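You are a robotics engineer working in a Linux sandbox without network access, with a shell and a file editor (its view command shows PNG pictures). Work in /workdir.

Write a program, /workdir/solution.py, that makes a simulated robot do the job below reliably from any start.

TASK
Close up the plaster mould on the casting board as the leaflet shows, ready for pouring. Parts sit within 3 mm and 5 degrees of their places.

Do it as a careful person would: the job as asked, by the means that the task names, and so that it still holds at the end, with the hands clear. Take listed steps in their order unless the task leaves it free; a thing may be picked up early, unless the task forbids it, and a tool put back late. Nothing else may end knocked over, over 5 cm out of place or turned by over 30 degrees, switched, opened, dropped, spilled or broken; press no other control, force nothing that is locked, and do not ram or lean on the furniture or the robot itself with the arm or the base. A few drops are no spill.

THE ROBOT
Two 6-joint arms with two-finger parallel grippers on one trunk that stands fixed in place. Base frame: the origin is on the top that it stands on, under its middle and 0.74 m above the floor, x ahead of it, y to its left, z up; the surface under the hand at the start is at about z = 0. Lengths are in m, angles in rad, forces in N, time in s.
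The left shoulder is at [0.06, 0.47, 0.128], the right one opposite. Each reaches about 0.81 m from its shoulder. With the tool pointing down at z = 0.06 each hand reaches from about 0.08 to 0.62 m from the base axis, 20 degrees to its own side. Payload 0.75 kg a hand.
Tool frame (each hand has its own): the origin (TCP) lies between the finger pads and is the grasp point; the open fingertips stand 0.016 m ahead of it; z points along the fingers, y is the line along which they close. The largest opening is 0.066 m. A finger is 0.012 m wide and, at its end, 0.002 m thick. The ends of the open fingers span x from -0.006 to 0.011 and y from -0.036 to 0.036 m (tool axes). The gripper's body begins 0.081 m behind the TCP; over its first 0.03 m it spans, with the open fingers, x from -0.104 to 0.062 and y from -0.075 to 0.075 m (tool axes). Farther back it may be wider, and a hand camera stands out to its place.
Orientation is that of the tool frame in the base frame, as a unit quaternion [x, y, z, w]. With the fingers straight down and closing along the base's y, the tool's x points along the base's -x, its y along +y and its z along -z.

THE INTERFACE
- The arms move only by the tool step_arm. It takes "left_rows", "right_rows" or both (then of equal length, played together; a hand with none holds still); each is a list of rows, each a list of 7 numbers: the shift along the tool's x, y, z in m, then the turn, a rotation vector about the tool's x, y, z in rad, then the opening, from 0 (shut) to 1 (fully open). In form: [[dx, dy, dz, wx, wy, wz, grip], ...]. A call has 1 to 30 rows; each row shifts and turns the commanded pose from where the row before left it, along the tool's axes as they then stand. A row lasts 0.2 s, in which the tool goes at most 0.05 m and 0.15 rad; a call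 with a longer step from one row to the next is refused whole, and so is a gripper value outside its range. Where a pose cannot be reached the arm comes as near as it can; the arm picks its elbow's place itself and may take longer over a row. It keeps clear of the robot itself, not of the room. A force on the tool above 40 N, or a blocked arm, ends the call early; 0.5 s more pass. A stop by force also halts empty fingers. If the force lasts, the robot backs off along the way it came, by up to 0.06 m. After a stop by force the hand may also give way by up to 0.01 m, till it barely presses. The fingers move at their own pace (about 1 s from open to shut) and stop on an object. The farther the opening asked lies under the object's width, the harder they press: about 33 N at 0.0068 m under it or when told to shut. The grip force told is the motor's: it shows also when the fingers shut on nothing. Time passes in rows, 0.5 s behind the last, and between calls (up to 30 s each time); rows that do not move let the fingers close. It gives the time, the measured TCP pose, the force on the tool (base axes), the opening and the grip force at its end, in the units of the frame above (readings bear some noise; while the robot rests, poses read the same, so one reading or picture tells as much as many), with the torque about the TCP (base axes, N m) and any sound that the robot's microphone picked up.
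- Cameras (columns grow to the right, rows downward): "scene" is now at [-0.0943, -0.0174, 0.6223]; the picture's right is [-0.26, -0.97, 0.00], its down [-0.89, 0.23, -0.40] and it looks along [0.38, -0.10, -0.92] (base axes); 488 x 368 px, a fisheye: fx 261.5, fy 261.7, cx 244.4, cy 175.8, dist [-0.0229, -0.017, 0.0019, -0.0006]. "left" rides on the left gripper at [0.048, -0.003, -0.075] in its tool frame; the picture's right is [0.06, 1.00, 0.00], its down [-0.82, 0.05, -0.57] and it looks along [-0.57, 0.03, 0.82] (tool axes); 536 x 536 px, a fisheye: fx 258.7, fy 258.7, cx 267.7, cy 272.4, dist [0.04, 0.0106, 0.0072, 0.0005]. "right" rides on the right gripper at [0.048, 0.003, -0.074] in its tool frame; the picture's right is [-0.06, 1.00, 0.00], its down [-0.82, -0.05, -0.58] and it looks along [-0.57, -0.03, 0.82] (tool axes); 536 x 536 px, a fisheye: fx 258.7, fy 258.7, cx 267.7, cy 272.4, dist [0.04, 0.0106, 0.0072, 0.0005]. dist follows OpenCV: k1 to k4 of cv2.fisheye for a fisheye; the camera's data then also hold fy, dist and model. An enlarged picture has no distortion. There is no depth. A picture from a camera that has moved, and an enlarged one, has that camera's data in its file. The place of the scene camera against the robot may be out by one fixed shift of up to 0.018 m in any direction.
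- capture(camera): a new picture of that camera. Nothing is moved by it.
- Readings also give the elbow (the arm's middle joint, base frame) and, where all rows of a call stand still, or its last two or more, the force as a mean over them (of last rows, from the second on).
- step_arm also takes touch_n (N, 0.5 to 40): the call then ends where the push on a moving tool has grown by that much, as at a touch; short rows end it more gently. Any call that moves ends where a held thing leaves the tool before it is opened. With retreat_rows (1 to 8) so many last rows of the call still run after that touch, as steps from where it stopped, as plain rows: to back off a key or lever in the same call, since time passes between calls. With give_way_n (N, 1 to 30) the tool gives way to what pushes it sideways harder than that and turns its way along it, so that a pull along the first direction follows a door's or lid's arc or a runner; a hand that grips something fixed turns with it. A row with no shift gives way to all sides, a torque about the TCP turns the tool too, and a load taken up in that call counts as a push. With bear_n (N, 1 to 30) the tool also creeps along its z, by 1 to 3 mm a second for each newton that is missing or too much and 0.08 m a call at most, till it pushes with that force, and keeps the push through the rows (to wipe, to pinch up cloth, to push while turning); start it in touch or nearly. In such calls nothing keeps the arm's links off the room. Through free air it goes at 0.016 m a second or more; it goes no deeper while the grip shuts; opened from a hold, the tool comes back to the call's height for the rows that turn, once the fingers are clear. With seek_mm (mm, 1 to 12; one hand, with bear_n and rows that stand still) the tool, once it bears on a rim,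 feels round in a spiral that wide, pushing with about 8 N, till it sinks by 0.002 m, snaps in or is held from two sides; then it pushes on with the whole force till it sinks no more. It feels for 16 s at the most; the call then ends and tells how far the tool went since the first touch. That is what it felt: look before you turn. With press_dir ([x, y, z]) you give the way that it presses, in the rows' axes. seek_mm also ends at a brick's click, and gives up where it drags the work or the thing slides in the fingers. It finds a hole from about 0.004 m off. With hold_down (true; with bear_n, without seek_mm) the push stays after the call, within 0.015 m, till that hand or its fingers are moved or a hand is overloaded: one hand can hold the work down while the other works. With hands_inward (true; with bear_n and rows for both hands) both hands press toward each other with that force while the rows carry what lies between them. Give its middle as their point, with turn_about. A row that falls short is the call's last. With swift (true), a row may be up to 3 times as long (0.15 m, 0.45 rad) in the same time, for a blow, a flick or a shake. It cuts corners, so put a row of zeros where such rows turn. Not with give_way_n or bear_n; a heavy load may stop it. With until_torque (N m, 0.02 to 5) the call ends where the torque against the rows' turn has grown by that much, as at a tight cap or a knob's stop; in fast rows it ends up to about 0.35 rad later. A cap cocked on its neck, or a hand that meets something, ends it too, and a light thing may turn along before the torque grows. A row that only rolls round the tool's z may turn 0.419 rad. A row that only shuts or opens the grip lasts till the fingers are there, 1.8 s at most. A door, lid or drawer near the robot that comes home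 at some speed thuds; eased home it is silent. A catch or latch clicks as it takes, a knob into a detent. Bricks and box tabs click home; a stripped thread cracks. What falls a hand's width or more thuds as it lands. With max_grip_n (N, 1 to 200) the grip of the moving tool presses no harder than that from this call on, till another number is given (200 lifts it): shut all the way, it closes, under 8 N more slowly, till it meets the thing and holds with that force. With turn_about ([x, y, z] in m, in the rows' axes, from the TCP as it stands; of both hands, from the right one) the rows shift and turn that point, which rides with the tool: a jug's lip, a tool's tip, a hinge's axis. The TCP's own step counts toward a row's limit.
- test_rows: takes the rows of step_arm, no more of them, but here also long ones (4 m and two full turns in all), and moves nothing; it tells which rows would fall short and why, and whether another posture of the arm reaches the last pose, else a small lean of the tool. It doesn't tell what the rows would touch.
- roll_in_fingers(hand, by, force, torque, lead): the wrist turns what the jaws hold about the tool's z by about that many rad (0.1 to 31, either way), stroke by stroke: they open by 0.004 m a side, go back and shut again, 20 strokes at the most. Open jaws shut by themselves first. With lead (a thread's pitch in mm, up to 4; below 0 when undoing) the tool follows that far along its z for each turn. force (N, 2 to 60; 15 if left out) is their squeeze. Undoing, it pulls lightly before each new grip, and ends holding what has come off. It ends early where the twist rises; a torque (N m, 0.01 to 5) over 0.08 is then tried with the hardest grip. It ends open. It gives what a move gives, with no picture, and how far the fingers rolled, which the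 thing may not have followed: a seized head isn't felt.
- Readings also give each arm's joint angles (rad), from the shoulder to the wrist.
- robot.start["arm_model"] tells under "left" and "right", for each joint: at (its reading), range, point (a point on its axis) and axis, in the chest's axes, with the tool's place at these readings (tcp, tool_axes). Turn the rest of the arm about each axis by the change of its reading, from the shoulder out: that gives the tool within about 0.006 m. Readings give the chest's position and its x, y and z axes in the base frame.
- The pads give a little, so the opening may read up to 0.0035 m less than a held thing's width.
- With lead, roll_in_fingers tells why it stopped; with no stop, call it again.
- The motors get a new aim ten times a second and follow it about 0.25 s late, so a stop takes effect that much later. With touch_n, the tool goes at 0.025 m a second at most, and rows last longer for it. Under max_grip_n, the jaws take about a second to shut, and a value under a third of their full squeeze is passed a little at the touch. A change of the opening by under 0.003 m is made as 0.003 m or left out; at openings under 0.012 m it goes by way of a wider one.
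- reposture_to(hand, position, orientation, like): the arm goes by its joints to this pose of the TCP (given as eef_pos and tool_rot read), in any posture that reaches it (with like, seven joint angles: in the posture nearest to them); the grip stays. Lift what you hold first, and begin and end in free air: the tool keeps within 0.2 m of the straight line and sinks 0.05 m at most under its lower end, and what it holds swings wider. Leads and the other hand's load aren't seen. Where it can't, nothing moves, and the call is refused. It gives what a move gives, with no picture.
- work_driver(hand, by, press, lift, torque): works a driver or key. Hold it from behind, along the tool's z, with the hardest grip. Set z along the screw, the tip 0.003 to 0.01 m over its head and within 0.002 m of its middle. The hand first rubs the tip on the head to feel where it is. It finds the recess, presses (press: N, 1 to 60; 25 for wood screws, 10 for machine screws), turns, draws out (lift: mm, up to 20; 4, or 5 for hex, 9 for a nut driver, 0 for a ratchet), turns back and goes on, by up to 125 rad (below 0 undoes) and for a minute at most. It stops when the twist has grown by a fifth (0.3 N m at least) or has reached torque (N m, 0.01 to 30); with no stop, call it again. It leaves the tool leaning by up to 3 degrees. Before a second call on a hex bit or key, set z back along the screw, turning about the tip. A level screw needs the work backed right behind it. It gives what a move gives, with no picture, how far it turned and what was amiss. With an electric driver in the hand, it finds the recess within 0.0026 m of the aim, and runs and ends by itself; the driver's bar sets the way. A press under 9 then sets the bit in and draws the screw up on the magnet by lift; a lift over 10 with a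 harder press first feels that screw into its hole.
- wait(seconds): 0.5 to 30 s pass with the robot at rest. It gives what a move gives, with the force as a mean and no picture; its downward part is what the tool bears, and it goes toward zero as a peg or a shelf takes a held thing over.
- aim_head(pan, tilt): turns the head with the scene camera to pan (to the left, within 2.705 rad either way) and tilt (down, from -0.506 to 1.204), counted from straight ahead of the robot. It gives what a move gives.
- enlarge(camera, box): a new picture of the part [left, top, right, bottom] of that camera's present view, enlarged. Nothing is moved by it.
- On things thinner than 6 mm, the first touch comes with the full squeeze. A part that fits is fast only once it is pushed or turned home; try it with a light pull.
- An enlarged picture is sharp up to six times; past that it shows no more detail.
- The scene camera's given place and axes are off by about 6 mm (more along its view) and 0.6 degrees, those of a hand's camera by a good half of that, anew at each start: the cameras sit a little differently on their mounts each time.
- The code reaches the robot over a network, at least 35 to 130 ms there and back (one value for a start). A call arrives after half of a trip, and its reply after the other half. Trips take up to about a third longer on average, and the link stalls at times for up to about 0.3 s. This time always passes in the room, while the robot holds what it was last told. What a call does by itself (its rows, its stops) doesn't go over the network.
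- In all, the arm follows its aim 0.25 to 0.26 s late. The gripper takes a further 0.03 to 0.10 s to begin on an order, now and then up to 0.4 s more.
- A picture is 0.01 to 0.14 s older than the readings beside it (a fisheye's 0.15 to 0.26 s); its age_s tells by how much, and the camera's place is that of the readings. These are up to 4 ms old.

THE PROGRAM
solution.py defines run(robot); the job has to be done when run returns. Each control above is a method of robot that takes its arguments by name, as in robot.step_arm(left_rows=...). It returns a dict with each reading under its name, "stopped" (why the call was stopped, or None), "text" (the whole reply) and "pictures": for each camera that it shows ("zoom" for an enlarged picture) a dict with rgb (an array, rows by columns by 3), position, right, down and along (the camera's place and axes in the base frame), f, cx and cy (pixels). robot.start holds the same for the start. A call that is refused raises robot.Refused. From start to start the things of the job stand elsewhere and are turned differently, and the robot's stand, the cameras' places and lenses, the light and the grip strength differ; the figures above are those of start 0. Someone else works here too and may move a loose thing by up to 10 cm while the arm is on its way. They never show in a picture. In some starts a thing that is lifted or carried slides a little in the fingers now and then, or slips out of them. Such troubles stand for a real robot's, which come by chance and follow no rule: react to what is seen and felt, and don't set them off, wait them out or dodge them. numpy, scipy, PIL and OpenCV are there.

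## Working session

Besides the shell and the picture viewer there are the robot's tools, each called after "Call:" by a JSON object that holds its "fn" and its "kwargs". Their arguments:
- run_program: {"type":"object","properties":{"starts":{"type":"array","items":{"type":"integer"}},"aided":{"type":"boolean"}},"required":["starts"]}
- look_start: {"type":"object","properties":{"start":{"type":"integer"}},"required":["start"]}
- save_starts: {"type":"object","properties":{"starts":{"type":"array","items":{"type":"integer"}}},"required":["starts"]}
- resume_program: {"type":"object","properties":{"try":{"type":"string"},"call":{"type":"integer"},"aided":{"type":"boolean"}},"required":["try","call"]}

Start 0 reads:
time_s: 0.0
left_eef_pos: [0.3315, 0.4412, 0.2976]
left_tool_rot: [0.001, 1.0, 0.001, -0.008]
left_ft_force: [-0.3, 0.0, -0.2]
left_moment: [0.0, 0.01, 0.01]
left_width: 0.066
left_gripper_force: 0.1
left_joint angles: [0.105, -0.251, 0.0, 1.607, 0.0, 1.803, 0.103]
left_elbow: [0.0432, 0.472, 0.433]
right_eef_pos: [0.3947, -0.4693, 0.2025]
right_tool_rot: [-0.004, 1.0, 0.0, -0.01]
right_ft_force: [0.5, -0.5, -0.3]
right_moment: [-0.02, 0.01, -0.03]
right_width: 0.066
right_gripper_force: 0.1
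right_joint angles: [0.002, -0.065, 0.0, 1.733, 0.0, 1.492, -0.007]
right_elbow: [0.1001, -0.47, 0.431]
chest position: [-0.0, -0.0002, 0.1281]
chest axes: [[1.0, 0.0, 0.0], [0.0, 1.0, 0.0], [0.0, 0.0, 1.0]]
head pan, tilt: [-0.258, 1.164]
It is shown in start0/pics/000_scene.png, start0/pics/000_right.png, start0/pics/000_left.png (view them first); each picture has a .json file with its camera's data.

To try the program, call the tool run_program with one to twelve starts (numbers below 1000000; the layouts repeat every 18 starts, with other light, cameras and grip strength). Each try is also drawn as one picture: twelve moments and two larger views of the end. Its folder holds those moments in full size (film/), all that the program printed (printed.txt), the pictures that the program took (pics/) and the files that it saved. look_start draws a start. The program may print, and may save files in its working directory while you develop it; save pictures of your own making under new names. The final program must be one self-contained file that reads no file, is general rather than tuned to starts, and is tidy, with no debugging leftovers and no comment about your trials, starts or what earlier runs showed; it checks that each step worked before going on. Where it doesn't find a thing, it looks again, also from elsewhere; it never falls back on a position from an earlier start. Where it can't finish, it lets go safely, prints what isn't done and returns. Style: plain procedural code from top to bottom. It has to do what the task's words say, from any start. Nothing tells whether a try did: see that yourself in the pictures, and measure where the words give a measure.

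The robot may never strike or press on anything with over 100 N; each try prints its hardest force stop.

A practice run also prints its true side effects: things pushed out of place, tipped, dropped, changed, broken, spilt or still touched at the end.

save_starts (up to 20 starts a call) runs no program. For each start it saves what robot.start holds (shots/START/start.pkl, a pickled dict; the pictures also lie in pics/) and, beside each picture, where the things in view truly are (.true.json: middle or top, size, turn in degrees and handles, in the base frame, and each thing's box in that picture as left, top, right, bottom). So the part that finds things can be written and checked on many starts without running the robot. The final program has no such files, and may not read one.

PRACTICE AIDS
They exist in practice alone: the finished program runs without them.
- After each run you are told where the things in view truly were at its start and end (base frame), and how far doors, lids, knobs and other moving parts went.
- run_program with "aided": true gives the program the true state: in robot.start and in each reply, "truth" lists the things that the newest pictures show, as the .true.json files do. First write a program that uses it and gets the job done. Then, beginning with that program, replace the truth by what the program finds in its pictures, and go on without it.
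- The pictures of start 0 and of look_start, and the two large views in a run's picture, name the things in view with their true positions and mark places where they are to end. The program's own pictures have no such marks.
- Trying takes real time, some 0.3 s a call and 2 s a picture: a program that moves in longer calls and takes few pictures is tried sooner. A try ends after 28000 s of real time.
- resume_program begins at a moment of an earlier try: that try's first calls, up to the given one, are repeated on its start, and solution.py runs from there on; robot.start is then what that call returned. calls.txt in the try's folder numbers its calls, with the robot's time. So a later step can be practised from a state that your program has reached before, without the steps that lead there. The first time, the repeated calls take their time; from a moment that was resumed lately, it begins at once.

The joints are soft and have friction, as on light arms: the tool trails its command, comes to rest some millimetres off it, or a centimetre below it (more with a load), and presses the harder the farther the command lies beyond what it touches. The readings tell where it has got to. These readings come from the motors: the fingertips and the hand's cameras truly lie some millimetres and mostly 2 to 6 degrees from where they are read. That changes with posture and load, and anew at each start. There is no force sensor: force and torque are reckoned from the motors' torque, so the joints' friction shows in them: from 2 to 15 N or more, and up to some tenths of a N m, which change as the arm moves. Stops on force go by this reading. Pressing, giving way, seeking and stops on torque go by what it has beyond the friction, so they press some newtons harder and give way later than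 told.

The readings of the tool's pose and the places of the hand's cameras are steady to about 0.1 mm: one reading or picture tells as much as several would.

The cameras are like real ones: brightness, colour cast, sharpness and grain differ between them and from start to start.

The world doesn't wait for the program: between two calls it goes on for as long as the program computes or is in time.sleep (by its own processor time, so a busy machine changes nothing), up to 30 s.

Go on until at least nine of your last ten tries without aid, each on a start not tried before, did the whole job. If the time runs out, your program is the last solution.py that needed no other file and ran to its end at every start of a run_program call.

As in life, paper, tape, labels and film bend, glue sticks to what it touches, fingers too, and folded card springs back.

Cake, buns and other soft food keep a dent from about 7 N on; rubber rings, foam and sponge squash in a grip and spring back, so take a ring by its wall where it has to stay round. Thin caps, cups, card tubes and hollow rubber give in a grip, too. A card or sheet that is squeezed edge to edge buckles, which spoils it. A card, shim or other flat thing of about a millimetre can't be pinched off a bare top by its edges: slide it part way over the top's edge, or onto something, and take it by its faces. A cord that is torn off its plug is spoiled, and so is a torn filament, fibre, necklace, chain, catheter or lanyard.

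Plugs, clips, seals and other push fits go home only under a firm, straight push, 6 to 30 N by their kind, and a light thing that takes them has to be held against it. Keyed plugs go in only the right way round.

```bash
cd /workdir; ls -laR . | head -50; cat start0/pics/*.json
```

```text
.:
total 16
drwxr-xr-x  4 agent agent 4096 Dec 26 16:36 .
drwxr-xr-x 22 root  root  4096 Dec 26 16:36 ..
drwxr-xr-x  2 agent agent 4096 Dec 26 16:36 pics
drwxr-xr-x  3 agent agent 4096 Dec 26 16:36 start0

./pics:
total 8
drwxr-xr-x 2 agent agent 4096 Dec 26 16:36 .
drwxr-xr-x 4 agent agent 4096 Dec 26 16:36 ..

./start0:
total 12
drwxr-xr-x 3 agent agent 4096 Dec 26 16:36 .
drwxr-xr-x 4 agent agent 4096 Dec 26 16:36 ..
drwxr-xr-x 2 agent agent 4096 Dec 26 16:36 pics

./start0/pics:
total 904
drwxr-xr-x 2 agent agent   4096 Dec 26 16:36 .
drwxr-xr-x 3 agent agent   4096 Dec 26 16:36 ..
-rw-r--r-- 1 agent agent    268 Jan  1  1970 000_left.json
-rw-r--r-- 1 agent agent 337477 Jan  1  1970 000_left.png
-rw-r--r-- 1 agent agent    271 Jan  1  1970 000_right.json
-rw-r--r-- 1 agent agent 324214 Jan  1  1970 000_right.png
-rw-r--r-- 1 agent agent    278 Jan  1  1970 000_scene.json
-rw-r--r-- 1 agent agent 236432 Jan  1  1970 000_scene.png
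{"position": [0.2845, 0.4388, 0.3729], "right": [-0.0585, 0.9983, 0.0025], "down": [0.8264, 0.047, 0.5611], "along": [0.56, 0.0349, -0.8278], "f": 258.7, "cx": 267.7, "cy": 272.4, "fy": 258.7, "dist": [0.04, 0.0106, 0.0072, 0.0005], "model": "fisheye", "age_s": 0.236}{"position": [0.348, -0.4668, 0.278], "right": [0.051, 0.9987, -0.0015], "down": [0.8278, -0.0415, 0.5594], "along": [0.5586, -0.0297, -0.8288], "f": 258.7, "cx": 267.7, "cy": 272.4, "fy": 258.7, "dist": [0.04, 0.0106, 0.0072, 0.0005], "model": "fisheye", "age_s": 0.211}{"position": [-0.0943, -0.0174, 0.6223], "right": [-0.2558, -0.9667, 0.0], "down": [-0.8878, 0.2349, -0.3957], "along": [0.3826, -0.1012, -0.9184], "f": 261.5, "cx": 244.4, "cy": 175.8, "fy": 261.7, "dist": [-0.0229, -0.017, 0.0019, -0.0006], "model": "fisheye", "age_s": 0.227}
```

View /workdir/start0/pics/000_scene.png

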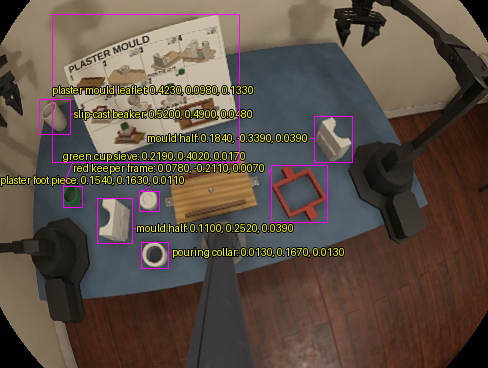

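View /workdir/start0/pics/000_right.png

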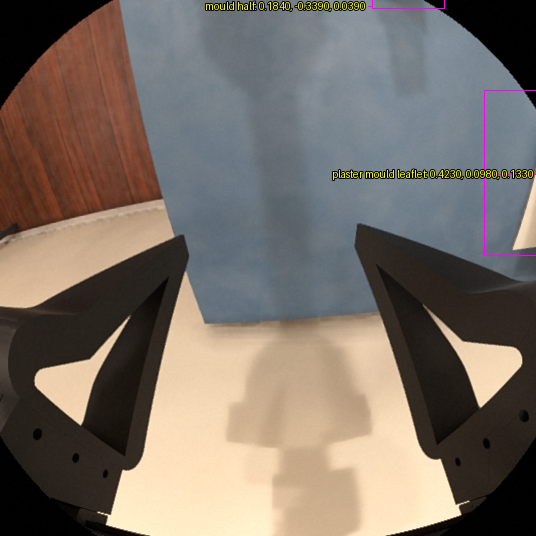

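View /workdir/start0/pics/000_left.png

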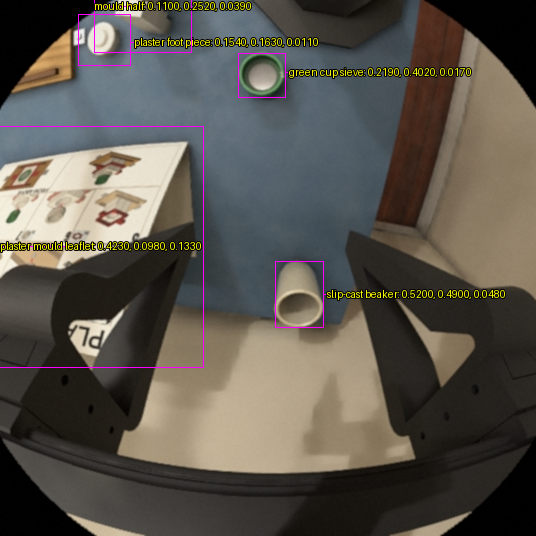

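```bash
cd /workdir; cat > solution.py <<'EOF'
import numpy as np, pickle
from PIL import Image
def run(robot):
    print({k:v for k,v in robot.start.items() if k not in('pictures',)})
    for i,b in enumerate([[50,10,240,165],[60,30,150,100],[130,15,230,90],[70,80,160,155],[140,70,240,145],[160,160,265,240],[260,150,340,230],[300,105,370,170],[85,180,170,275],[50,170,100,220]]):
        r=robot.enlarge(camera='scene',box=b)
        print(r['text'])
        print({k:(v.shape if hasattr(v,'shape') else v) for k,v in r['pictures']['zoom'].items()})
EOF
nproc; free -g; python3 -c "import cv2,scipy,numpy;print(cv2.__version__,scipy.__version__,numpy.__version__)"; pip list 2>/dev/null
```

```text
2
               total        used        free      shared  buff/cache   available
Mem:               3           0           3           0           0           3
Swap:              0           0           0
4.12.0 1.16.1 2.3.5
```

Call:
{"fn": "run_program", "kwargs": {"starts": [0], "aided": true}}

```text
start 0: the program ran to its end; ended at 1 s after 10 calls; force stops 0; side effects: none; picture: runs/001_start0/film.png
truly, at the start (base frame, m): plaster foot piece middle [0.154, 0.163, 0.011], turned 132.0 degrees; mould half middle [0.184, -0.339, 0.039], turned 102.0 degrees; mould half middle [0.11, 0.252, 0.039], turned -103.0 degrees; red keeper frame middle [0.078, -0.211, 0.007], turned 10.0 degrees; pouring collar middle [0.013, 0.167, 0.013], turned -171.0 degrees; green cup sieve middle [0.219, 0.402, 0.017], turned -70.0 degrees; slip-cast beaker middle [0.52, 0.49, 0.048], turned -90.0 degrees; plaster mould leaflet middle [0.423, 0.098, 0.133], turned -87.0 degrees
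truly, at the end (base frame, m): plaster foot piece middle [0.154, 0.163, 0.011], turned 132.0 degrees; mould half middle [0.184, -0.339, 0.039], turned 102.0 degrees; mould half middle [0.11, 0.252, 0.039], turned -103.0 degrees; red keeper frame middle [0.078, -0.211, 0.007], turned 10.0 degrees; pouring collar middle [0.013, 0.167, 0.013], turned -171.0 degrees; green cup sieve middle [0.219, 0.402, 0.017], turned -70.0 degrees; slip-cast beaker middle [0.52, 0.49, 0.048], turned -90.0 degrees; plaster mould leaflet middle [0.423, 0.098, 0.133], turned -87.0 degrees
73], [0.0, 0.0], [0.03491, 3.10669], [-3.05433, 3.05433], [-1.8326, 2.19911], [-3.05433, 3.05433]], 'point': [[0.06, -0.47, -0.048], [0.06, -0.47, 0.0], [0.06, -0.47, 0.0], [0.0999, -0.4699, 0.3033], [0.299, -0.4694, 0.2838], [0.3985, -0.4691, 0.2741], [0.3965, -0.4692, 0.1693]], 'axis': [[0.0, 0.0, 1.0], [-0.0026, 1.0, 0.0], [0.0, 0.0, 0.0], [-0.0026, 1.0, 0.0], [0.9952, 0.0026, -0.0973], [-0.0026, 1.0, -0.0006], [-0.0191, -0.0006, -0.9998]], 'slides': [False, False, False, False, False, False, False], 'tcp': [0.3948, -0.4693, 0.0744], 'tool_axes': [[-0.9998, -0.0087, 0.0183], [-0.0087, 1.0, -0.0005], [-0.0183, -0.0006, -0.9998]]}}}
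1.53 times; it has an f, cx and cy of its own
{'position': (3,), 'right': (3,), 'down': (3,), 'along': (3,), 'f': 401.0, 'cx': 494.6, 'cy': 462.9, 'age_s': 0.217, 'rgb': (488, 488, 3)}
2.85 times; it has an f, cx and cy of its own
{'position': (3,), 'right': (3,), 'down': (3,), 'along': (3,), 'f': 744.2, 'cx': 779.4, 'cy': 668.7, 'age_s': 0.227, 'rgb': (488, 488, 3)}
3.70 times; it has an f, cx and cy of its own
{'position': (3,), 'right': (3,), 'down': (3,), 'along': (3,), 'f': 968.0, 'cx': 543.2, 'cy': 790.7, 'age_s': 0.238, 'rgb': (488, 488, 3)}
3.56 times; it has an f, cx and cy of its own
{'position': (3,), 'right': (3,), 'down': (3,), 'along': (3,), 'f': 930.8, 'cx': 800.7, 'cy': 502.2, 'age_s': 0.225, 'rgb': (488, 488, 3)}
4.27 times; it has an f, cx and cy of its own
{'position': (3,), 'right': (3,), 'down': (3,), 'along': (3,), 'f': 1116.3, 'cx': 506.8, 'cy': 566.3, 'age_s': 0.236, 'rgb': (488, 488, 3)}
4.40 times; it has an f, cx and cy of its own
{'position': (3,), 'right': (3,), 'down': (3,), 'along': (3,), 'f': 1150.3, 'cx': 394.7, 'cy': 129.9, 'age_s': 0.246, 'rgb': (488, 488, 3)}
5.64 times; it has an f, cx and cy of its own
{'position': (3,), 'right': (3,), 'down': (3,), 'along': (3,), 'f': 1474.5, 'cx': -88.4, 'cy': 157.5, 'age_s': 0.243, 'rgb': (488, 488, 3)}
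5.73 times; it has an f, cx and cy of its own
{'position': (3,), 'right': (3,), 'down': (3,), 'along': (3,), 'f': 1497.8, 'cx': -323.7, 'cy': 489.3, 'age_s': 0.244, 'rgb': (488, 488, 3)}
4.00 times; it has an f, cx and cy of its own
{'position': (3,), 'right': (3,), 'down': (3,), 'along': (3,), 'f': 1044.9, 'cx': 794.3, 'cy': -11.8, 'age_s': 0.221, 'rgb': (488, 488, 3)}
5.54 times; it has an f, cx and cy of its own
{'position': (3,), 'right': (3,), 'down': (3,), 'along': (3,), 'f': 1447.5, 'cx': 1389.9, 'cy': 106.5, 'age_s': 0.231, 'rgb': (488, 488, 3)}
```

Call:
{"fn": "save_starts", "kwargs": {"starts": [0,1,2,3,4,5,6,7,8,9,10,11,12,13,14,15,16,17]}}

```text
shots/0: start.pkl, pics/000_scene.true.json, pics/000_right.true.json, pics/000_left.true.json
shots/1: start.pkl, pics/000_scene.true.json, pics/000_right.true.json, pics/000_left.true.json
shots/2: start.pkl, pics/000_scene.true.json, pics/000_right.true.json, pics/000_left.true.json
shots/3: start.pkl, pics/000_scene.true.json, pics/000_right.true.json, pics/000_left.true.json
shots/4: start.pkl, pics/000_scene.true.json, pics/000_right.true.json, pics/000_left.true.json
shots/5: start.pkl, pics/000_scene.true.json, pics/000_right.true.json, pics/000_left.true.json
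shots/6: start.pkl, pics/000_scene.true.json, pics/000_right.true.json, pics/000_left.true.json
shots/7: start.pkl, pics/000_scene.true.json, pics/000_right.true.json, pics/000_left.true.json
shots/8: start.pkl, pics/000_scene.true.json, pics/000_right.true.json, pics/000_left.true.json
shots/9: start.pkl, pics/000_scene.true.json, pics/000_right.true.json, pics/000_left.true.json
shots/10: start.pkl, pics/000_scene.true.json, pics/000_right.true.json, pics/000_left.true.json
shots/11: start.pkl, pics/000_scene.true.json, pics/000_right.true.json, pics/000_left.true.json
shots/12: start.pkl, pics/000_scene.true.json, pics/000_right.true.json, pics/000_left.true.json
shots/13: start.pkl, pics/000_scene.true.json, pics/000_right.true.json, pics/000_left.true.json
shots/14: start.pkl, pics/000_scene.true.json, pics/000_right.true.json, pics/000_left.true.json
shots/15: start.pkl, pics/000_scene.true.json, pics/000_right.true.json, pics/000_left.true.json
shots/16: start.pkl, pics/000_scene.true.json, pics/000_right.true.json, pics/000_left.true.json
shots/17: start.pkl, pics/000_scene.true.json, pics/000_right.true.json, pics/000_left.true.json
```

```bash
cd /workdir; ls -R runs/001_start0 shots/0; cat runs/001_start0/printed.txt | head -c 7000; echo; cat shots/0/pics/000_scene.true.json
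```

```text
runs/001_start0:
calls.txt
film
film.png
pics
printed.txt
solution.py

runs/001_start0/film:
00_0s.png
01_0s.png
02_0s.png
03_0s.png
04_0s.png
05_0s.png
06_1s.png
07_1s.png
08_1s.png
09_1s.png
10_1s.png
11_1s.png

runs/001_start0/pics:
000_left.json
000_left.png
000_right.json
000_right.png
000_scene.json
000_scene.png
001_zoom.json
001_zoom.png
002_zoom.json
002_zoom.png
003_zoom.json
003_zoom.png
004_zoom.json
004_zoom.png
005_zoom.json
005_zoom.png
006_zoom.json
006_zoom.png
007_zoom.json
007_zoom.png
008_zoom.json
008_zoom.png
009_zoom.json
009_zoom.png
010_zoom.json
010_zoom.png

shots/0:
pics
start.pkl

shots/0/pics:
000_left.json
000_left.png
000_left.true.json
000_right.json
000_right.png
000_right.true.json
000_scene.json
000_scene.png
000_scene.true.json
{'stopped': None, 'text': 'time_s: 0.0\nleft_eef_pos: [0.3315, 0.4412, 0.2976]\nleft_tool_rot: [0.001, 1.0, 0.001, -0.008]\nleft_ft_force: [-0.3, 0.0, -0.2]\nleft_moment: [0.0, 0.01, 0.01]\nleft_width: 0.066\nleft_gripper_force: 0.1\nleft_joint angles: [0.105, -0.251, 0.0, 1.607, 0.0, 1.803, 0.103]\nleft_elbow: [0.0432, 0.472, 0.433]\nright_eef_pos: [0.3947, -0.4693, 0.2025]\nright_tool_rot: [-0.004, 1.0, 0.0, -0.01]\nright_ft_force: [0.5, -0.5, -0.3]\nright_moment: [-0.02, 0.01, -0.03]\nright_width: 0.066\nright_gripper_force: 0.1\nright_joint angles: [0.002, -0.065, 0.0, 1.733, 0.0, 1.492, -0.007]\nright_elbow: [0.1001, -0.47, 0.431]\nchest position: [-0.0, -0.0002, 0.1281]\nchest axes: [[1.0, 0.0, 0.0], [0.0, 1.0, 0.0], [0.0, 0.0, 1.0]]\nhead pan, tilt: [-0.258, 1.164]', 'time_s': 0.0, 'left_eef_pos': [0.3315, 0.4412, 0.2976], 'left_tool_rot': [0.001, 1.0, 0.001, -0.008], 'left_ft_force': [-0.3, 0.0, -0.2], 'left_moment': [0.0, 0.01, 0.01], 'left_width': 0.066, 'left_gripper_force': 0.1, 'left_joint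 angles': [0.105, -0.251, 0.0, 1.607, 0.0, 1.803, 0.103], 'left_elbow': [0.0432, 0.472, 0.433], 'right_eef_pos': [0.3947, -0.4693, 0.2025], 'right_tool_rot': [-0.004, 1.0, 0.0, -0.01], 'right_ft_force': [0.5, -0.5, -0.3], 'right_moment': [-0.02, 0.01, -0.03], 'right_width': 0.066, 'right_gripper_force': 0.1, 'right_joint angles': [0.002, -0.065, 0.0, 1.733, 0.0, 1.492, -0.007], 'right_elbow': [0.1001, -0.47, 0.431], 'chest position': [-0.0, -0.0002, 0.1281], 'chest axes': [[1.0, 0.0, 0.0], [0.0, 1.0, 0.0], [0.0, 0.0, 1.0]], 'head pan, tilt': [-0.258, 1.164], 'truth': [{'name': 'plaster foot piece', 'centre': [0.154, 0.163, 0.011], 'size': [0.048, 0.048, 0.022], 'yaw': 132.0, 'tilt': 0, 'foot_top_z': [0.0, 0.022]}, {'name': 'mould half', 'centre': [0.184, -0.339, 0.039], 'size': [0.042, 0.088, 0.078], 'yaw': 102.0, 'tilt': 0, 'foot_top_z': [0.0, 0.078]}, {'name': 'mould half', 'centre': [0.11, 0.252, 0.039], 'size': [0.042, 0.088, 0.078], 'yaw': -103.0, 'tilt': 0, 'foot_top_z': [0.0, 0.078]}, {'name': 'red keeper frame', 'centre': [0.078, -0.211, 0.007], 'size': [0.152, 0.109, 0.014], 'yaw': 10.0, 'tilt': 0, 'foot_top_z': [0.0, 0.014]}, {'name': 'pouring collar', 'centre': [0.013, 0.167, 0.013], 'size': [0.058, 0.058, 0.026], 'yaw': -171.0, 'tilt': 0, 'foot_top_z': [0.0, 0.026]}, {'name': 'green cup sieve', 'centre': [0.219, 0.402, 0.017], 'size': [0.054, 0.054, 0.034], 'yaw': -70.0, 'tilt': 0, 'foot_top_z': [0.0, 0.034]}, {'name': 'slip-cast beaker', 'centre': [0.52, 0.49, 0.048], 'size': [0.07, 0.07, 0.095], 'yaw': -90.0, 'tilt': 0, 'foot_top_z': [0.0, 0.095]}, {'name': 'plaster mould leaflet', 'centre': [0.423, 0.098, 0.133], 'size': [0.42, 0.193, 0.265], 'yaw': -87.0, 'tilt': 0, 'foot_top_z': [0.0, 0.265]}], 'arm_model': {'left': {'at': [0.10489, -0.25063, 0.0, 1.60675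, 0.00052, 1.80258, 0.10297], 'range': [[-3.05433, 3.05433], [-1.81514, 1.22173], [0.0, 0.0], [0.03491, 3.10669], [-3.05433, 3.05433], [-1.8326, 2.19911], [-3.05433, 3.05433]], 'point': [[0.06, 0.47, -0.048], [0.06, 0.47, 0.0], [0.06, 0.47, 0.0], [0.0434, 0.4718, 0.3054], [0.2377, 0.4513, 0.348], [0.3349, 0.4411, 0.3693], [0.3331, 0.4412, 0.2646]], 'axis': [[0.0, 0.0, -1.0], [0.1047, 0.9945, 0.0], [0.0, 0.0, 0.0], [0.1047, 0.9945, 0.0], [-0.9717, 0.1023, -0.2131], [0.1048, 0.9945, -0.0005], [0.0171, -0.0013, 0.9999]], 'slides': [False, False, False, False, False, False, False], 'tcp': [0.3315, 0.4413, 0.1696], 'tool_axes': [[-0.9999, 0.0012, 0.0163], [0.0012, 1.0, 0.0013], [-0.0163, 0.0013, -0.9999]]}, 'right': {'at': [0.00262, -0.06493, 0.0, 1.73329, -0.00052, 1.49243, -0.00681], 'range': [[-3.05433, 3.05433], [-1.81514, 1.22173], [0.0, 0.0], [0.03491, 3.10669], [-3.05433, 3.05433], [-1.8326, 2.19911], [-3.05433, 3.05433]], 'point': [[0.06, -0.47, -0.048], [0.06, -0.47, 0.0], [0.06, -0.47, 0.0], [0.0999, -0.4699, 0.3033], [0.299, -0.4694, 0.2838], [0.3985, -0.4691, 0.2741], [0.3965, -0.4692, 0.1693]], 'axis': [[0.0, 0.0, 1.0], [-0.0026, 1.0, 0.0], [0.0, 0.0, 0.0], [-0.0026, 1.0, 0.0], [0.9952, 0.0026, -0.0973], [-0.0026, 1.0, -0.0006], [-0.0191, -0.0006, -0.9998]], 'slides': [False, False, False, False, False, False, False], 'tcp': [0.3948, -0.4693, 0.0744], 'tool_axes': [[-0.9998, -0.0087, 0.0183], [-0.0087, 1.0, -0.0005], [-0.0183, -0.0006, -0.9998]]}}}
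1.53 times; it has an f, cx and cy of its own
{'position': (3,), 'right': (3,), 'down': (3,), 'along': (3,), 'f': 401.0, 'cx': 494.6, 'cy': 462.9, 'age_s': 0.217, 'rgb': (488, 488, 3)}
2.85 times; it has an f, cx and cy of its own
{'position': (3,), 'right': (3,), 'down': (3,), 'along': (3,), 'f': 744.2, 'cx': 779.4, 'cy': 668.7, 'age_s': 0.227, 'rgb': (488, 488, 3)}
3.70 times; it has an f, cx and cy of its own
{'position': (3,), 'right': (3,), 'down': (3,), 'along': (3,), 'f': 968.0, 'cx': 543.2, 'cy': 790.7, 'age_s': 0.238, 'rgb': (488, 488, 3)}
3.56 times; it has an f, cx and cy of its own
{'position': (3,), 'right': (3,), 'down': (3,), 'along': (3,), 'f': 930.8, 'cx': 800.7, 'cy': 502.2, 'age_s': 0.225, 'rgb': (488, 488, 3)}
4.27 times; it has an f, cx and cy of its own
{'position': (3,), 'right': (3,), 'down': (3,), 'along': (3,), 'f': 1116.3, 'cx': 506.8, 'cy': 566.3, 'age_s': 0.236, 'rgb': (488, 488, 3)}
4.40 times; it has an f, cx and cy of its own
{'position': (3,), 'right': (3,), 'down': (3,), 'along': (3,), 'f': 1150.3, 'cx': 394.7, 'cy': 129.9, 'age_s': 0.246, 'rgb': (488, 488, 3)}
5.64 times; it has an f, cx and cy of its own
{'position': (3,), 'right': (3,), 'down': (3,), 'along': (3,), 'f': 1474.5, 'cx': -88.4, 'cy': 157.5, 'age_s': 0.243, 'rgb': (488, 488, 3)}
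5.73 times; it has an f, cx and cy of its own
{'position': (3,), 'right': (3,), 'down': (3,), 'along': (3,), 'f': 1497.8, 'cx': -323.7, 'cy': 489.3, 'age_s': 0.244, 'rgb': (488, 488, 3)}
4.00 times; it has an f, cx and cy of its own
{'position': (3,), 'right': (3,), 'down': (3,), 'along': (3,), 'f': 1044.9, 'cx': 794.3, 'cy': -11.8, 'age_s': 0.221, 'rgb': (488, 488, 3)}
5.54 times; it has an f, cx and cy of its own
{'position': (3,), 'right': (3,), 'down': (3,), 'along': (3,), 'f': 1447.5, 'cx': 1389.9, 'cy': 106.5, 'age_s': 0.231, 'rgb': (488, 488, 3)}

{"time_s": 0.0, "things": [{"name": "plaster foot piece", "centre": [0.154, 0.163, 0.011], "size": [0.048, 0.048, 0.022], "yaw": 132.0, "tilt": 0, "foot_top_z": [0.0, 0.022], "box": [139, 191, 159, 211]}, {"name": "mould half", "centre": [0.184, -0.339, 0.039], "size": [0.042, 0.088, 0.078], "yaw": 102.0, "tilt": 0, "foot_top_z": [0.0, 0.078], "box": [314, 116, 352, 162]}, {"name": "mould half", "centre": [0.11, 0.252, 0.039], "size": [0.042, 0.088, 0.078], "yaw": -103.0, "tilt": 0, "foot_top_z": [0.0, 0.078], "box": [97, 198, 132, 243]}, {"name": "red keeper frame", "centre": [0.078, -0.211, 0.007], "size": [0.152, 0.109, 0.014], "yaw": 10.0, "tilt": 0, "foot_top_z": [0.0, 0.014], "box": [271, 165, 327, 222]}, {"name": "pouring collar", "centre": [0.013, 0.167, 0.013], "size": [0.058, 0.058, 0.026], "yaw": -171.0, "tilt": 0, "foot_top_z": [0.0, 0.026], "box": [141, 242, 168, 268]}, {"name": "green cup sieve", "centre": [0.219, 0.402, 0.017], "size": [0.054, 0.054, 0.034], "yaw": -70.0, "tilt": 0, "foot_top_z": [0.0, 0.034], "box": [63, 186, 82, 207]}, {"name": "slip-cast beaker", "centre": [0.52, 0.49, 0.048], "size": [0.07, 0.07, 0.095], "yaw": -90.0, "tilt": 0, "foot_top_z": [0.0, 0.095], "box": [39, 99, 70, 134]}, {"name":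 "plaster mould leaflet", "centre": [0.423, 0.098, 0.133], "size": [0.42, 0.193, 0.265], "yaw": -87.0, "tilt": 0, "foot_top_z": [0.0, 0.265], "box": [52, 14, 239, 162]}]}
```

View /workdir/runs/001_start0/film.png

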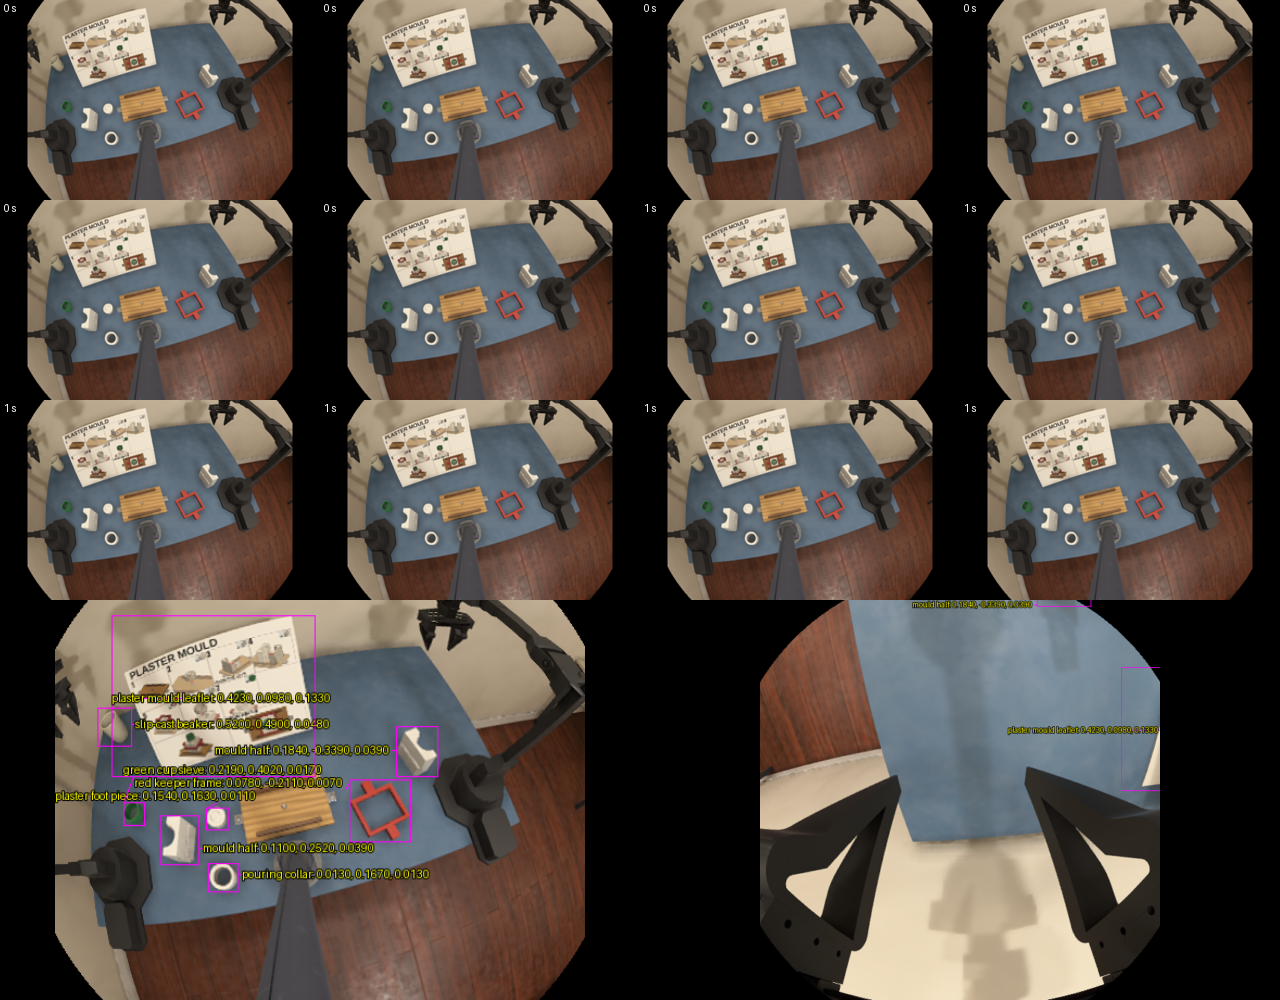

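```bash
cd /workdir; mkdir -p tmp; cat > mont.py <<'EOF'
import sys
from PIL import Image
# usage: mont.py out cols scale files...
out,cols,sc=sys.argv[1],int(sys.argv[2]),float(sys.argv[3])
ims=[Image.open(f).convert('RGB') for f in sys.argv[4:]]
ims=[i.resize((int(i.width*sc),int(i.height*sc)),Image.LANCZOS) for i in ims]
w=max(i.width for i in ims);h=max(i.height for i in ims)
rows=(len(ims)+cols-1)//cols
M=Image.new('RGB',(w*cols,h*rows))
for k,i in enumerate(ims): M.paste(i,((k%cols)*w,(k//cols)*h))
M.save(out)
EOF
P=runs/001_start0/pics; python3 mont.py tmp/a.png 2 1.5 $P/002_zoom.png $P/003_zoom.png $P/004_zoom.png $P/005_zoom.png;  python3 mont.py tmp/b.png 3 1 $P/001_zoom.png $P/00[6-9]_zoom.png $P/010_zoom.png
```

```text
(no output)
```

View /workdir/tmp/a.png

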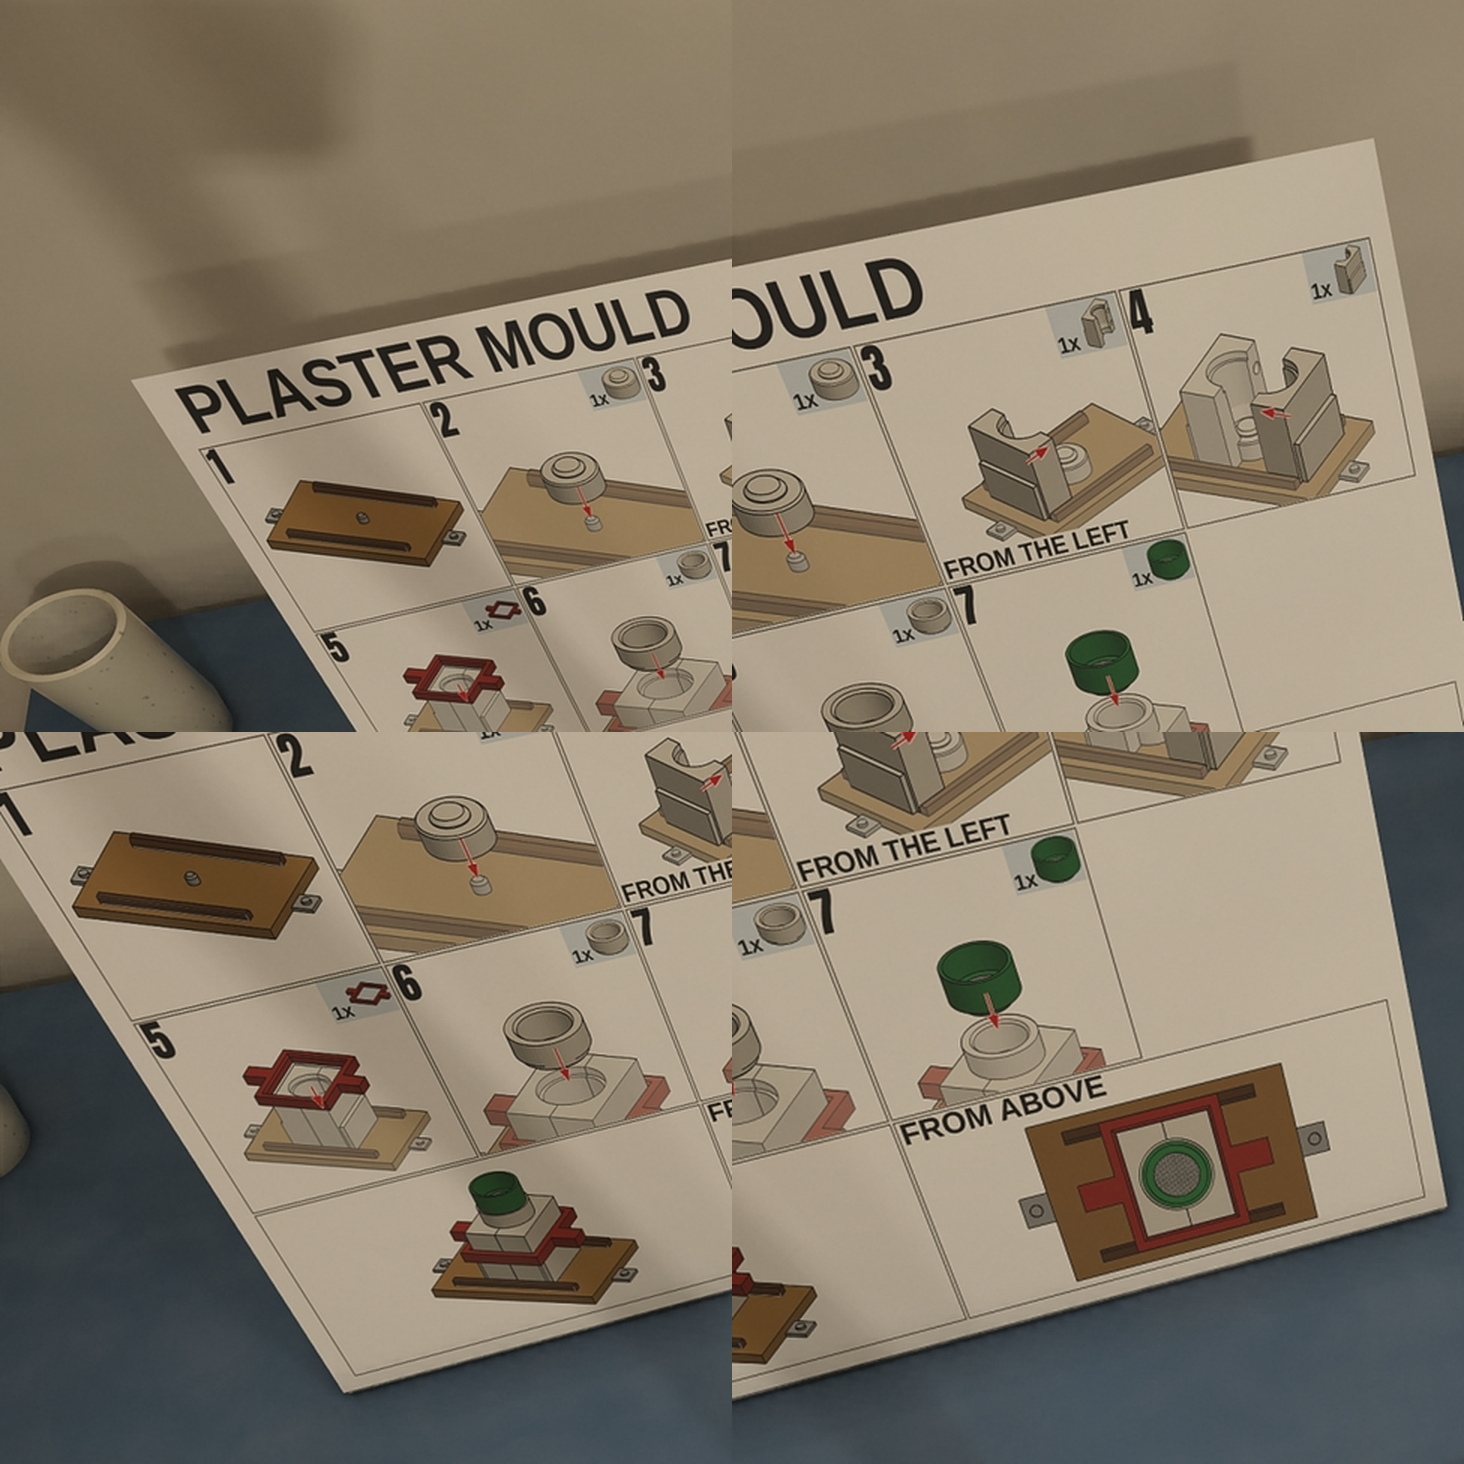

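View /workdir/tmp/b.png

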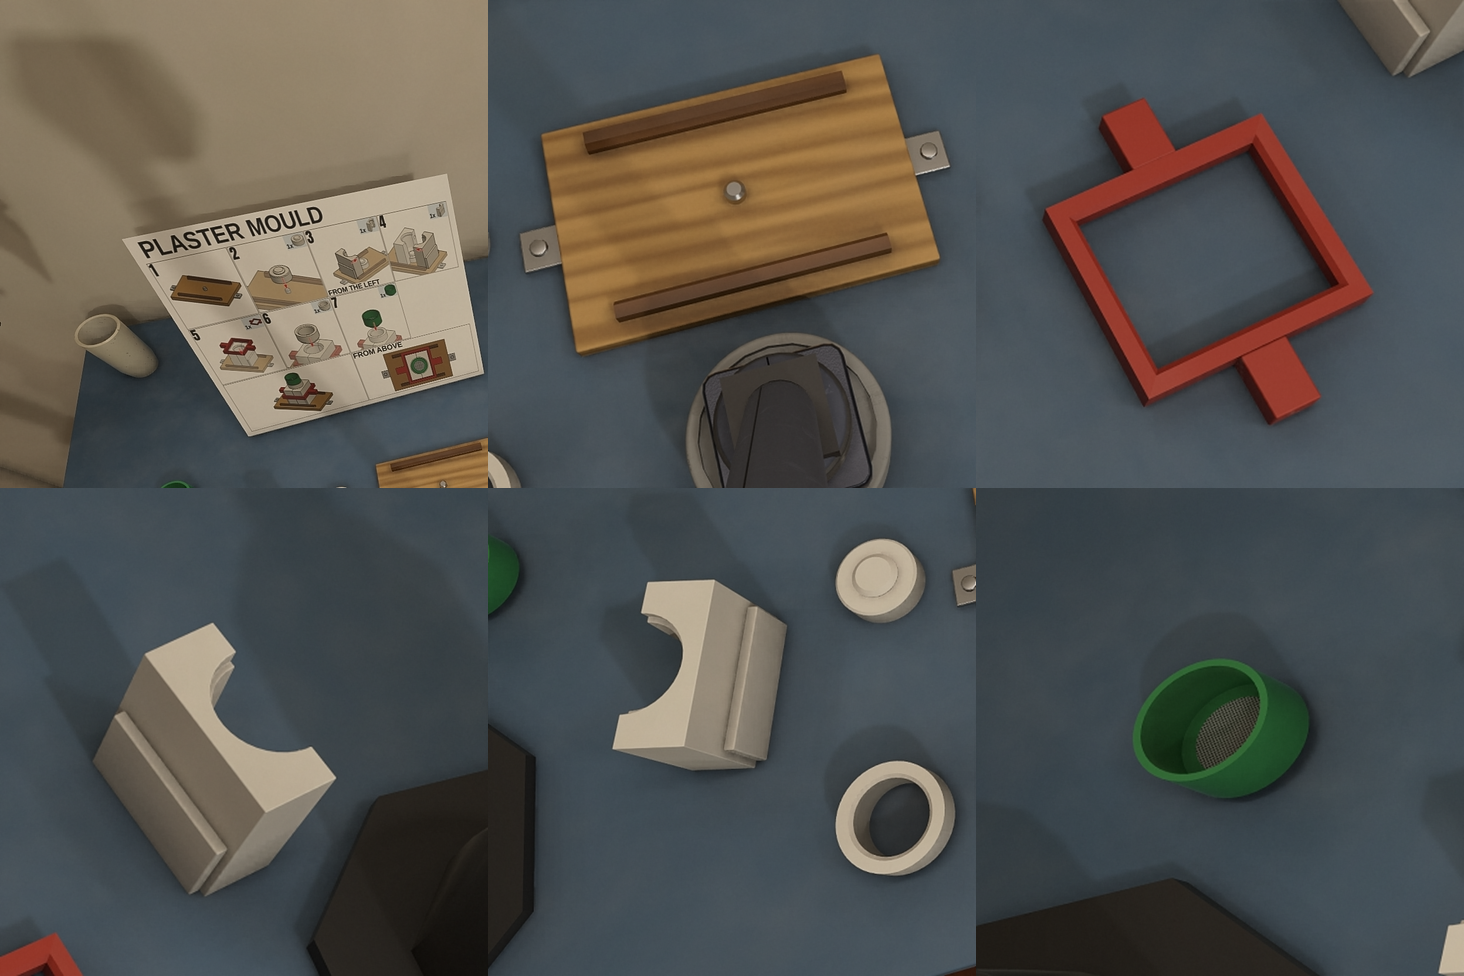

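```bash
cd /workdir; python3 - <<'EOF'
import pickle,json,numpy as np
from PIL import Image
ims=[]
for s in range(18):
    d=pickle.load(open(f'shots/{s}/start.pkl','rb'))
    p=d['pictures']['scene']
    Image.fromarray(p['rgb']).save(f'tmp/s{s:02d}.png')
    t=json.load(open(f'shots/{s}/pics/000_scene.true.json'))
    print(s,np.round(p['position'],3),d['head pan, tilt'],d['chest position'],d['left_eef_pos'],d['right_eef_pos'])
    print('    ',' | '.join(f"{x['name'].split()[-1]} {x['centre'][0]:.3f},{x['centre'][1]:.3f} {x['yaw']:.0f}" for x in t['things']))
    if s<18: print('       ',set((x['name'].split()[-1],tuple(x['size'])) for x in t['things']) if s in (0,1,2,7) else '')
EOF
python3 mont.py tmp/a.png 3 1 tmp/s0[0-8].png; python3 mont.py tmp/b.png 3 1 tmp/s09.png tmp/s1[0-7].png
```

```text
0 [-0.094 -0.017  0.622] [-0.258, 1.164] [-0.0, -0.0002, 0.1281] [0.3315, 0.4412, 0.2976] [0.3947, -0.4693, 0.2025]
     piece 0.154,0.163 132 | half 0.184,-0.339 102 | half 0.110,0.252 -103 | frame 0.078,-0.211 10 | collar 0.013,0.167 -171 | sieve 0.219,0.402 -70 | beaker 0.520,0.490 -90 | leaflet 0.423,0.098 -87
        {('frame', (0.152, 0.109, 0.014)), ('half', (0.042, 0.088, 0.078)), ('sieve', (0.054, 0.054, 0.034)), ('beaker', (0.07, 0.07, 0.095)), ('collar', (0.058, 0.058, 0.026)), ('piece', (0.048, 0.048, 0.022)), ('leaflet', (0.42, 0.193, 0.265))}
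1 [-0.078  0.03   0.64 ] [0.356, 0.939] [-0.0, -0.0001, 0.128] [0.312, 0.3317, 0.3396] [0.3944, -0.4692, 0.2022]
     piece 0.050,0.153 -12 | half 0.231,-0.241 61 | half 0.180,0.331 32 | frame 0.045,-0.306 170 | collar 0.055,0.339 -64 | sieve 0.162,0.162 33 | leaflet 0.382,0.079 -89 | beaker 0.520,0.490 -90
        {('frame', (0.152, 0.109, 0.014)), ('half', (0.042, 0.088, 0.078)), ('sieve', (0.054, 0.054, 0.034)), ('beaker', (0.07, 0.07, 0.095)), ('collar', (0.058, 0.058, 0.026)), ('piece', (0.048, 0.048, 0.022)), ('leaflet', (0.42, 0.193, 0.265))}
2 [-0.111 -0.042  0.62 ] [-0.7, 1.201] [0.0, 0.0001, 0.1282] [0.3142, 0.1616, 0.2395] [0.3426, -0.077, 0.211]
     piece 0.248,-0.128 100 | half 0.296,-0.292 110 | half 0.248,0.037 12 | frame 0.114,-0.268 49 | collar 0.143,0.208 15 | sieve 0.247,0.193 -176 | leaflet 0.417,0.115 -95 | beaker 0.520,0.490 -90
        {('frame', (0.152, 0.109, 0.014)), ('half', (0.042, 0.088, 0.078)), ('sieve', (0.054, 0.054, 0.034)), ('beaker', (0.07, 0.07, 0.095)), ('collar', (0.058, 0.058, 0.026)), ('piece', (0.048, 0.048, 0.022)), ('leaflet', (0.42, 0.193, 0.265))}
3 [-0.098  0.023  0.621] [0.351, 1.183] [-0.0001, -0.0001, 0.1278] [0.2995, 0.3876, 0.2928] [0.3963, -0.4691, 0.2858]
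     piece 0.317,0.235 93 | half 0.153,-0.340 151 | half 0.247,0.032 -1 | frame 0.043,-0.212 -169 | collar 0.129,0.317 58 | sieve 0.013,0.264 61 | beaker 0.520,0.490 -90
        
4 [-0.086 -0.     0.627] [0.0, 1.1] [-0.0, -0.0001, 0.1279] [0.3336, 0.3637, 0.2817] [0.3949, -0.4694, 0.2024]
     piece 0.282,0.087 -97 | half 0.249,-0.194 7 | half 0.240,0.248 104 | frame 0.068,-0.295 146 | collar 0.105,0.230 78 | sieve 0.256,0.004 96 | beaker 0.520,0.490 -90 | leaflet 0.445,-0.021 -97
        
5 [-0.072  0.01   0.641] [0.112, 0.923] [0.0, -0.0002, 0.1278] [0.3413, 0.4906, 0.2372] [0.3948, -0.4697, 0.2024]
     piece 0.033,0.190 -9 | half 0.216,-0.142 -64 | half 0.278,0.366 64 | frame 0.058,-0.264 110 | collar 0.071,0.307 -72 | sieve 0.181,0.318 -103 | beaker 0.520,0.490 -90
        
6 [-0.096 -0.004  0.62 ] [-0.056, 1.201] [-0.0001, 0.0002, 0.1279] [0.2734, 0.3977, 0.2941] [0.3948, -0.4698, 0.2023]
     piece 0.261,0.097 90 | half 0.266,-0.166 -6 | half 0.114,0.278 -10 | frame 0.130,-0.293 -28 | collar 0.080,0.175 111 | sieve 0.366,0.311 -110 | beaker 0.520,0.490 -90 | leaflet 0.429,-0.058 -85
        
7 [-0.082 -0.004  0.631] [-0.056, 1.051] [-0.0, 0.0, 0.128] [0.2976, 0.3453, 0.3241] [0.3947, -0.4696, 0.2025]
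     piece 0.067,0.189 -106 | half 0.230,-0.157 13 | half 0.244,0.141 -155 | frame 0.062,-0.256 159 | collar 0.047,0.293 21 | sieve 0.212,0.305 21 | leaflet 0.404,-0.115 -89 | beaker 0.520,0.490 -90
        {('frame', (0.152, 0.109, 0.014)), ('half', (0.042, 0.088, 0.078)), ('sieve', (0.054, 0.054, 0.034)), ('beaker', (0.07, 0.07, 0.095)), ('collar', (0.058, 0.058, 0.026)), ('piece', (0.048, 0.048, 0.022)), ('leaflet', (0.42, 0.193, 0.265))}
8 [-0.096  0.002  0.62 ] [0.037, 1.201] [0.0001, -0.0, 0.1279] [0.2693, 0.3852, 0.3053] [0.3948, -0.4699, 0.2023]
     piece 0.004,0.121 142 | half 0.171,-0.186 125 | half 0.312,0.409 -7 | frame 0.000,-0.136 90 | collar 0.099,0.318 31 | sieve 0.121,0.196 -76 | beaker 0.520,0.490 -90 | leaflet 0.385,0.088 -85
        
9 [-0.099 -0.022  0.62 ] [-0.342, 1.201] [0.0, -0.0, 0.128] [0.2954, 0.453, 0.2828] [0.3945, -0.4701, 0.2017]
     piece 0.026,0.107 165 | half 0.221,-0.331 -173 | half 0.240,0.137 -142 | frame 0.038,-0.300 -159 | collar 0.197,0.265 174 | sieve 0.080,0.293 -8 | beaker 0.520,0.490 -90
        
10 [-0.071  0.003  0.642] [0.035, 0.918] [0.0001, 0.0001, 0.1279] [0.2722, 0.3185, 0.3402] [0.3948, -0.4691, 0.2025]
     piece 0.274,0.454 -73 | half 0.209,-0.274 -131 | half 0.113,0.207 -117 | frame 0.041,-0.247 -109 | collar 0.269,0.328 -128 | sieve 0.178,0.299 161 | beaker 0.520,0.490 -90 | leaflet 0.419,-0.044 -87
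        
11 [-0.084  0.009  0.629] [0.115, 1.07] [0.0002, -0.0, 0.1281] [0.285, 0.3592, 0.2916] [0.3948, -0.4699, 0.2021]
     piece 0.149,0.245 -82 | half 0.228,-0.234 -107 | half 0.306,0.285 73 | frame 0.034,-0.228 -126 | collar 0.057,0.182 -25 | sieve 0.087,0.338 -167 | beaker 0.520,0.490 -90 | leaflet 0.415,-0.077 -90
        
12 [-0.096  0.     0.62 ] [0.002, 1.201] [-0.0001, 0.0002, 0.1279] [0.3051, 0.4207, 0.2936] [0.2868, 0.0041, 0.2105]
     piece 0.126,0.163 -97 | half 0.163,-0.313 18 | half 0.003,0.121 138 | frame 0.022,-0.269 -49 | collar 0.060,0.276 81 | sieve 0.147,0.327 102 | leaflet 0.414,-0.159 -96 | beaker 0.520,0.440 -90
        
13 [-0.096 -0.011  0.62 ] [-0.169, 1.201] [0.0, -0.0, 0.128] [0.327, 0.4771, 0.3182] [0.3951, -0.4706, 0.2023]
     piece 0.247,0.051 78 | half 0.243,-0.158 32 | half 0.248,0.229 151 | frame 0.070,-0.251 82 | collar 0.018,0.151 69 | sieve 0.314,0.382 97 | beaker 0.520,0.490 -90
        
14 [-0.069 -0.009  0.645] [-0.096, 0.88] [0.0, -0.0002, 0.128] [0.2994, 0.4247, 0.2497] [0.3948, -0.4693, 0.2022]
     piece 0.086,0.169 -46 | half 0.213,-0.264 -11 | half 0.189,0.172 -110 | frame 0.073,-0.237 73 | collar 0.197,0.440 109 | sieve 0.127,0.290 -9 | beaker 0.520,0.490 -90 | leaflet 0.432,0.080 -104
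        
15 [-0.096  0.003  0.62 ] [0.047, 1.201] [0.0001, 0.0001, 0.128] [0.2784, 0.3138, 0.3356] [0.3947, -0.4695, 0.2018]
     piece 0.099,0.335 27 | half 0.211,-0.187 -28 | half 0.234,0.142 -126 | frame 0.064,-0.229 83 | collar 0.040,0.135 70 | sieve 0.321,0.339 -118 | beaker 0.520,0.490 -90 | leaflet 0.420,-0.060 -90
        
16 [-0.077 -0.011  0.636] [-0.134, 0.991] [-0.0001, 0.0001, 0.128] [0.3855, 0.4036, 0.2913] [0.3951, -0.4699, 0.2024]
     piece 0.005,0.136 -103 | half 0.156,-0.289 -83 | half 0.155,0.240 22 | frame 0.015,-0.193 99 | collar 0.064,0.254 -4 | sieve 0.312,0.334 84 | beaker 0.520,0.490 -90 | leaflet 0.435,0.020 -102
        
17 [-0.086  0.037  0.635] [0.466, 0.993] [0.0001, 0.0001, 0.1282] [0.2614, 0.3785, 0.3308] [0.3943, -0.4704, 0.2019]
     piece 0.004,0.128 -83 | half 0.275,-0.266 122 | half 0.128,0.179 -84 | frame 0.049,-0.205 161 | collar 0.238,0.158 -29 | sieve 0.100,0.312 -61 | beaker 0.520,0.490 -90 | leaflet 0.401,0.065 -90
        
```

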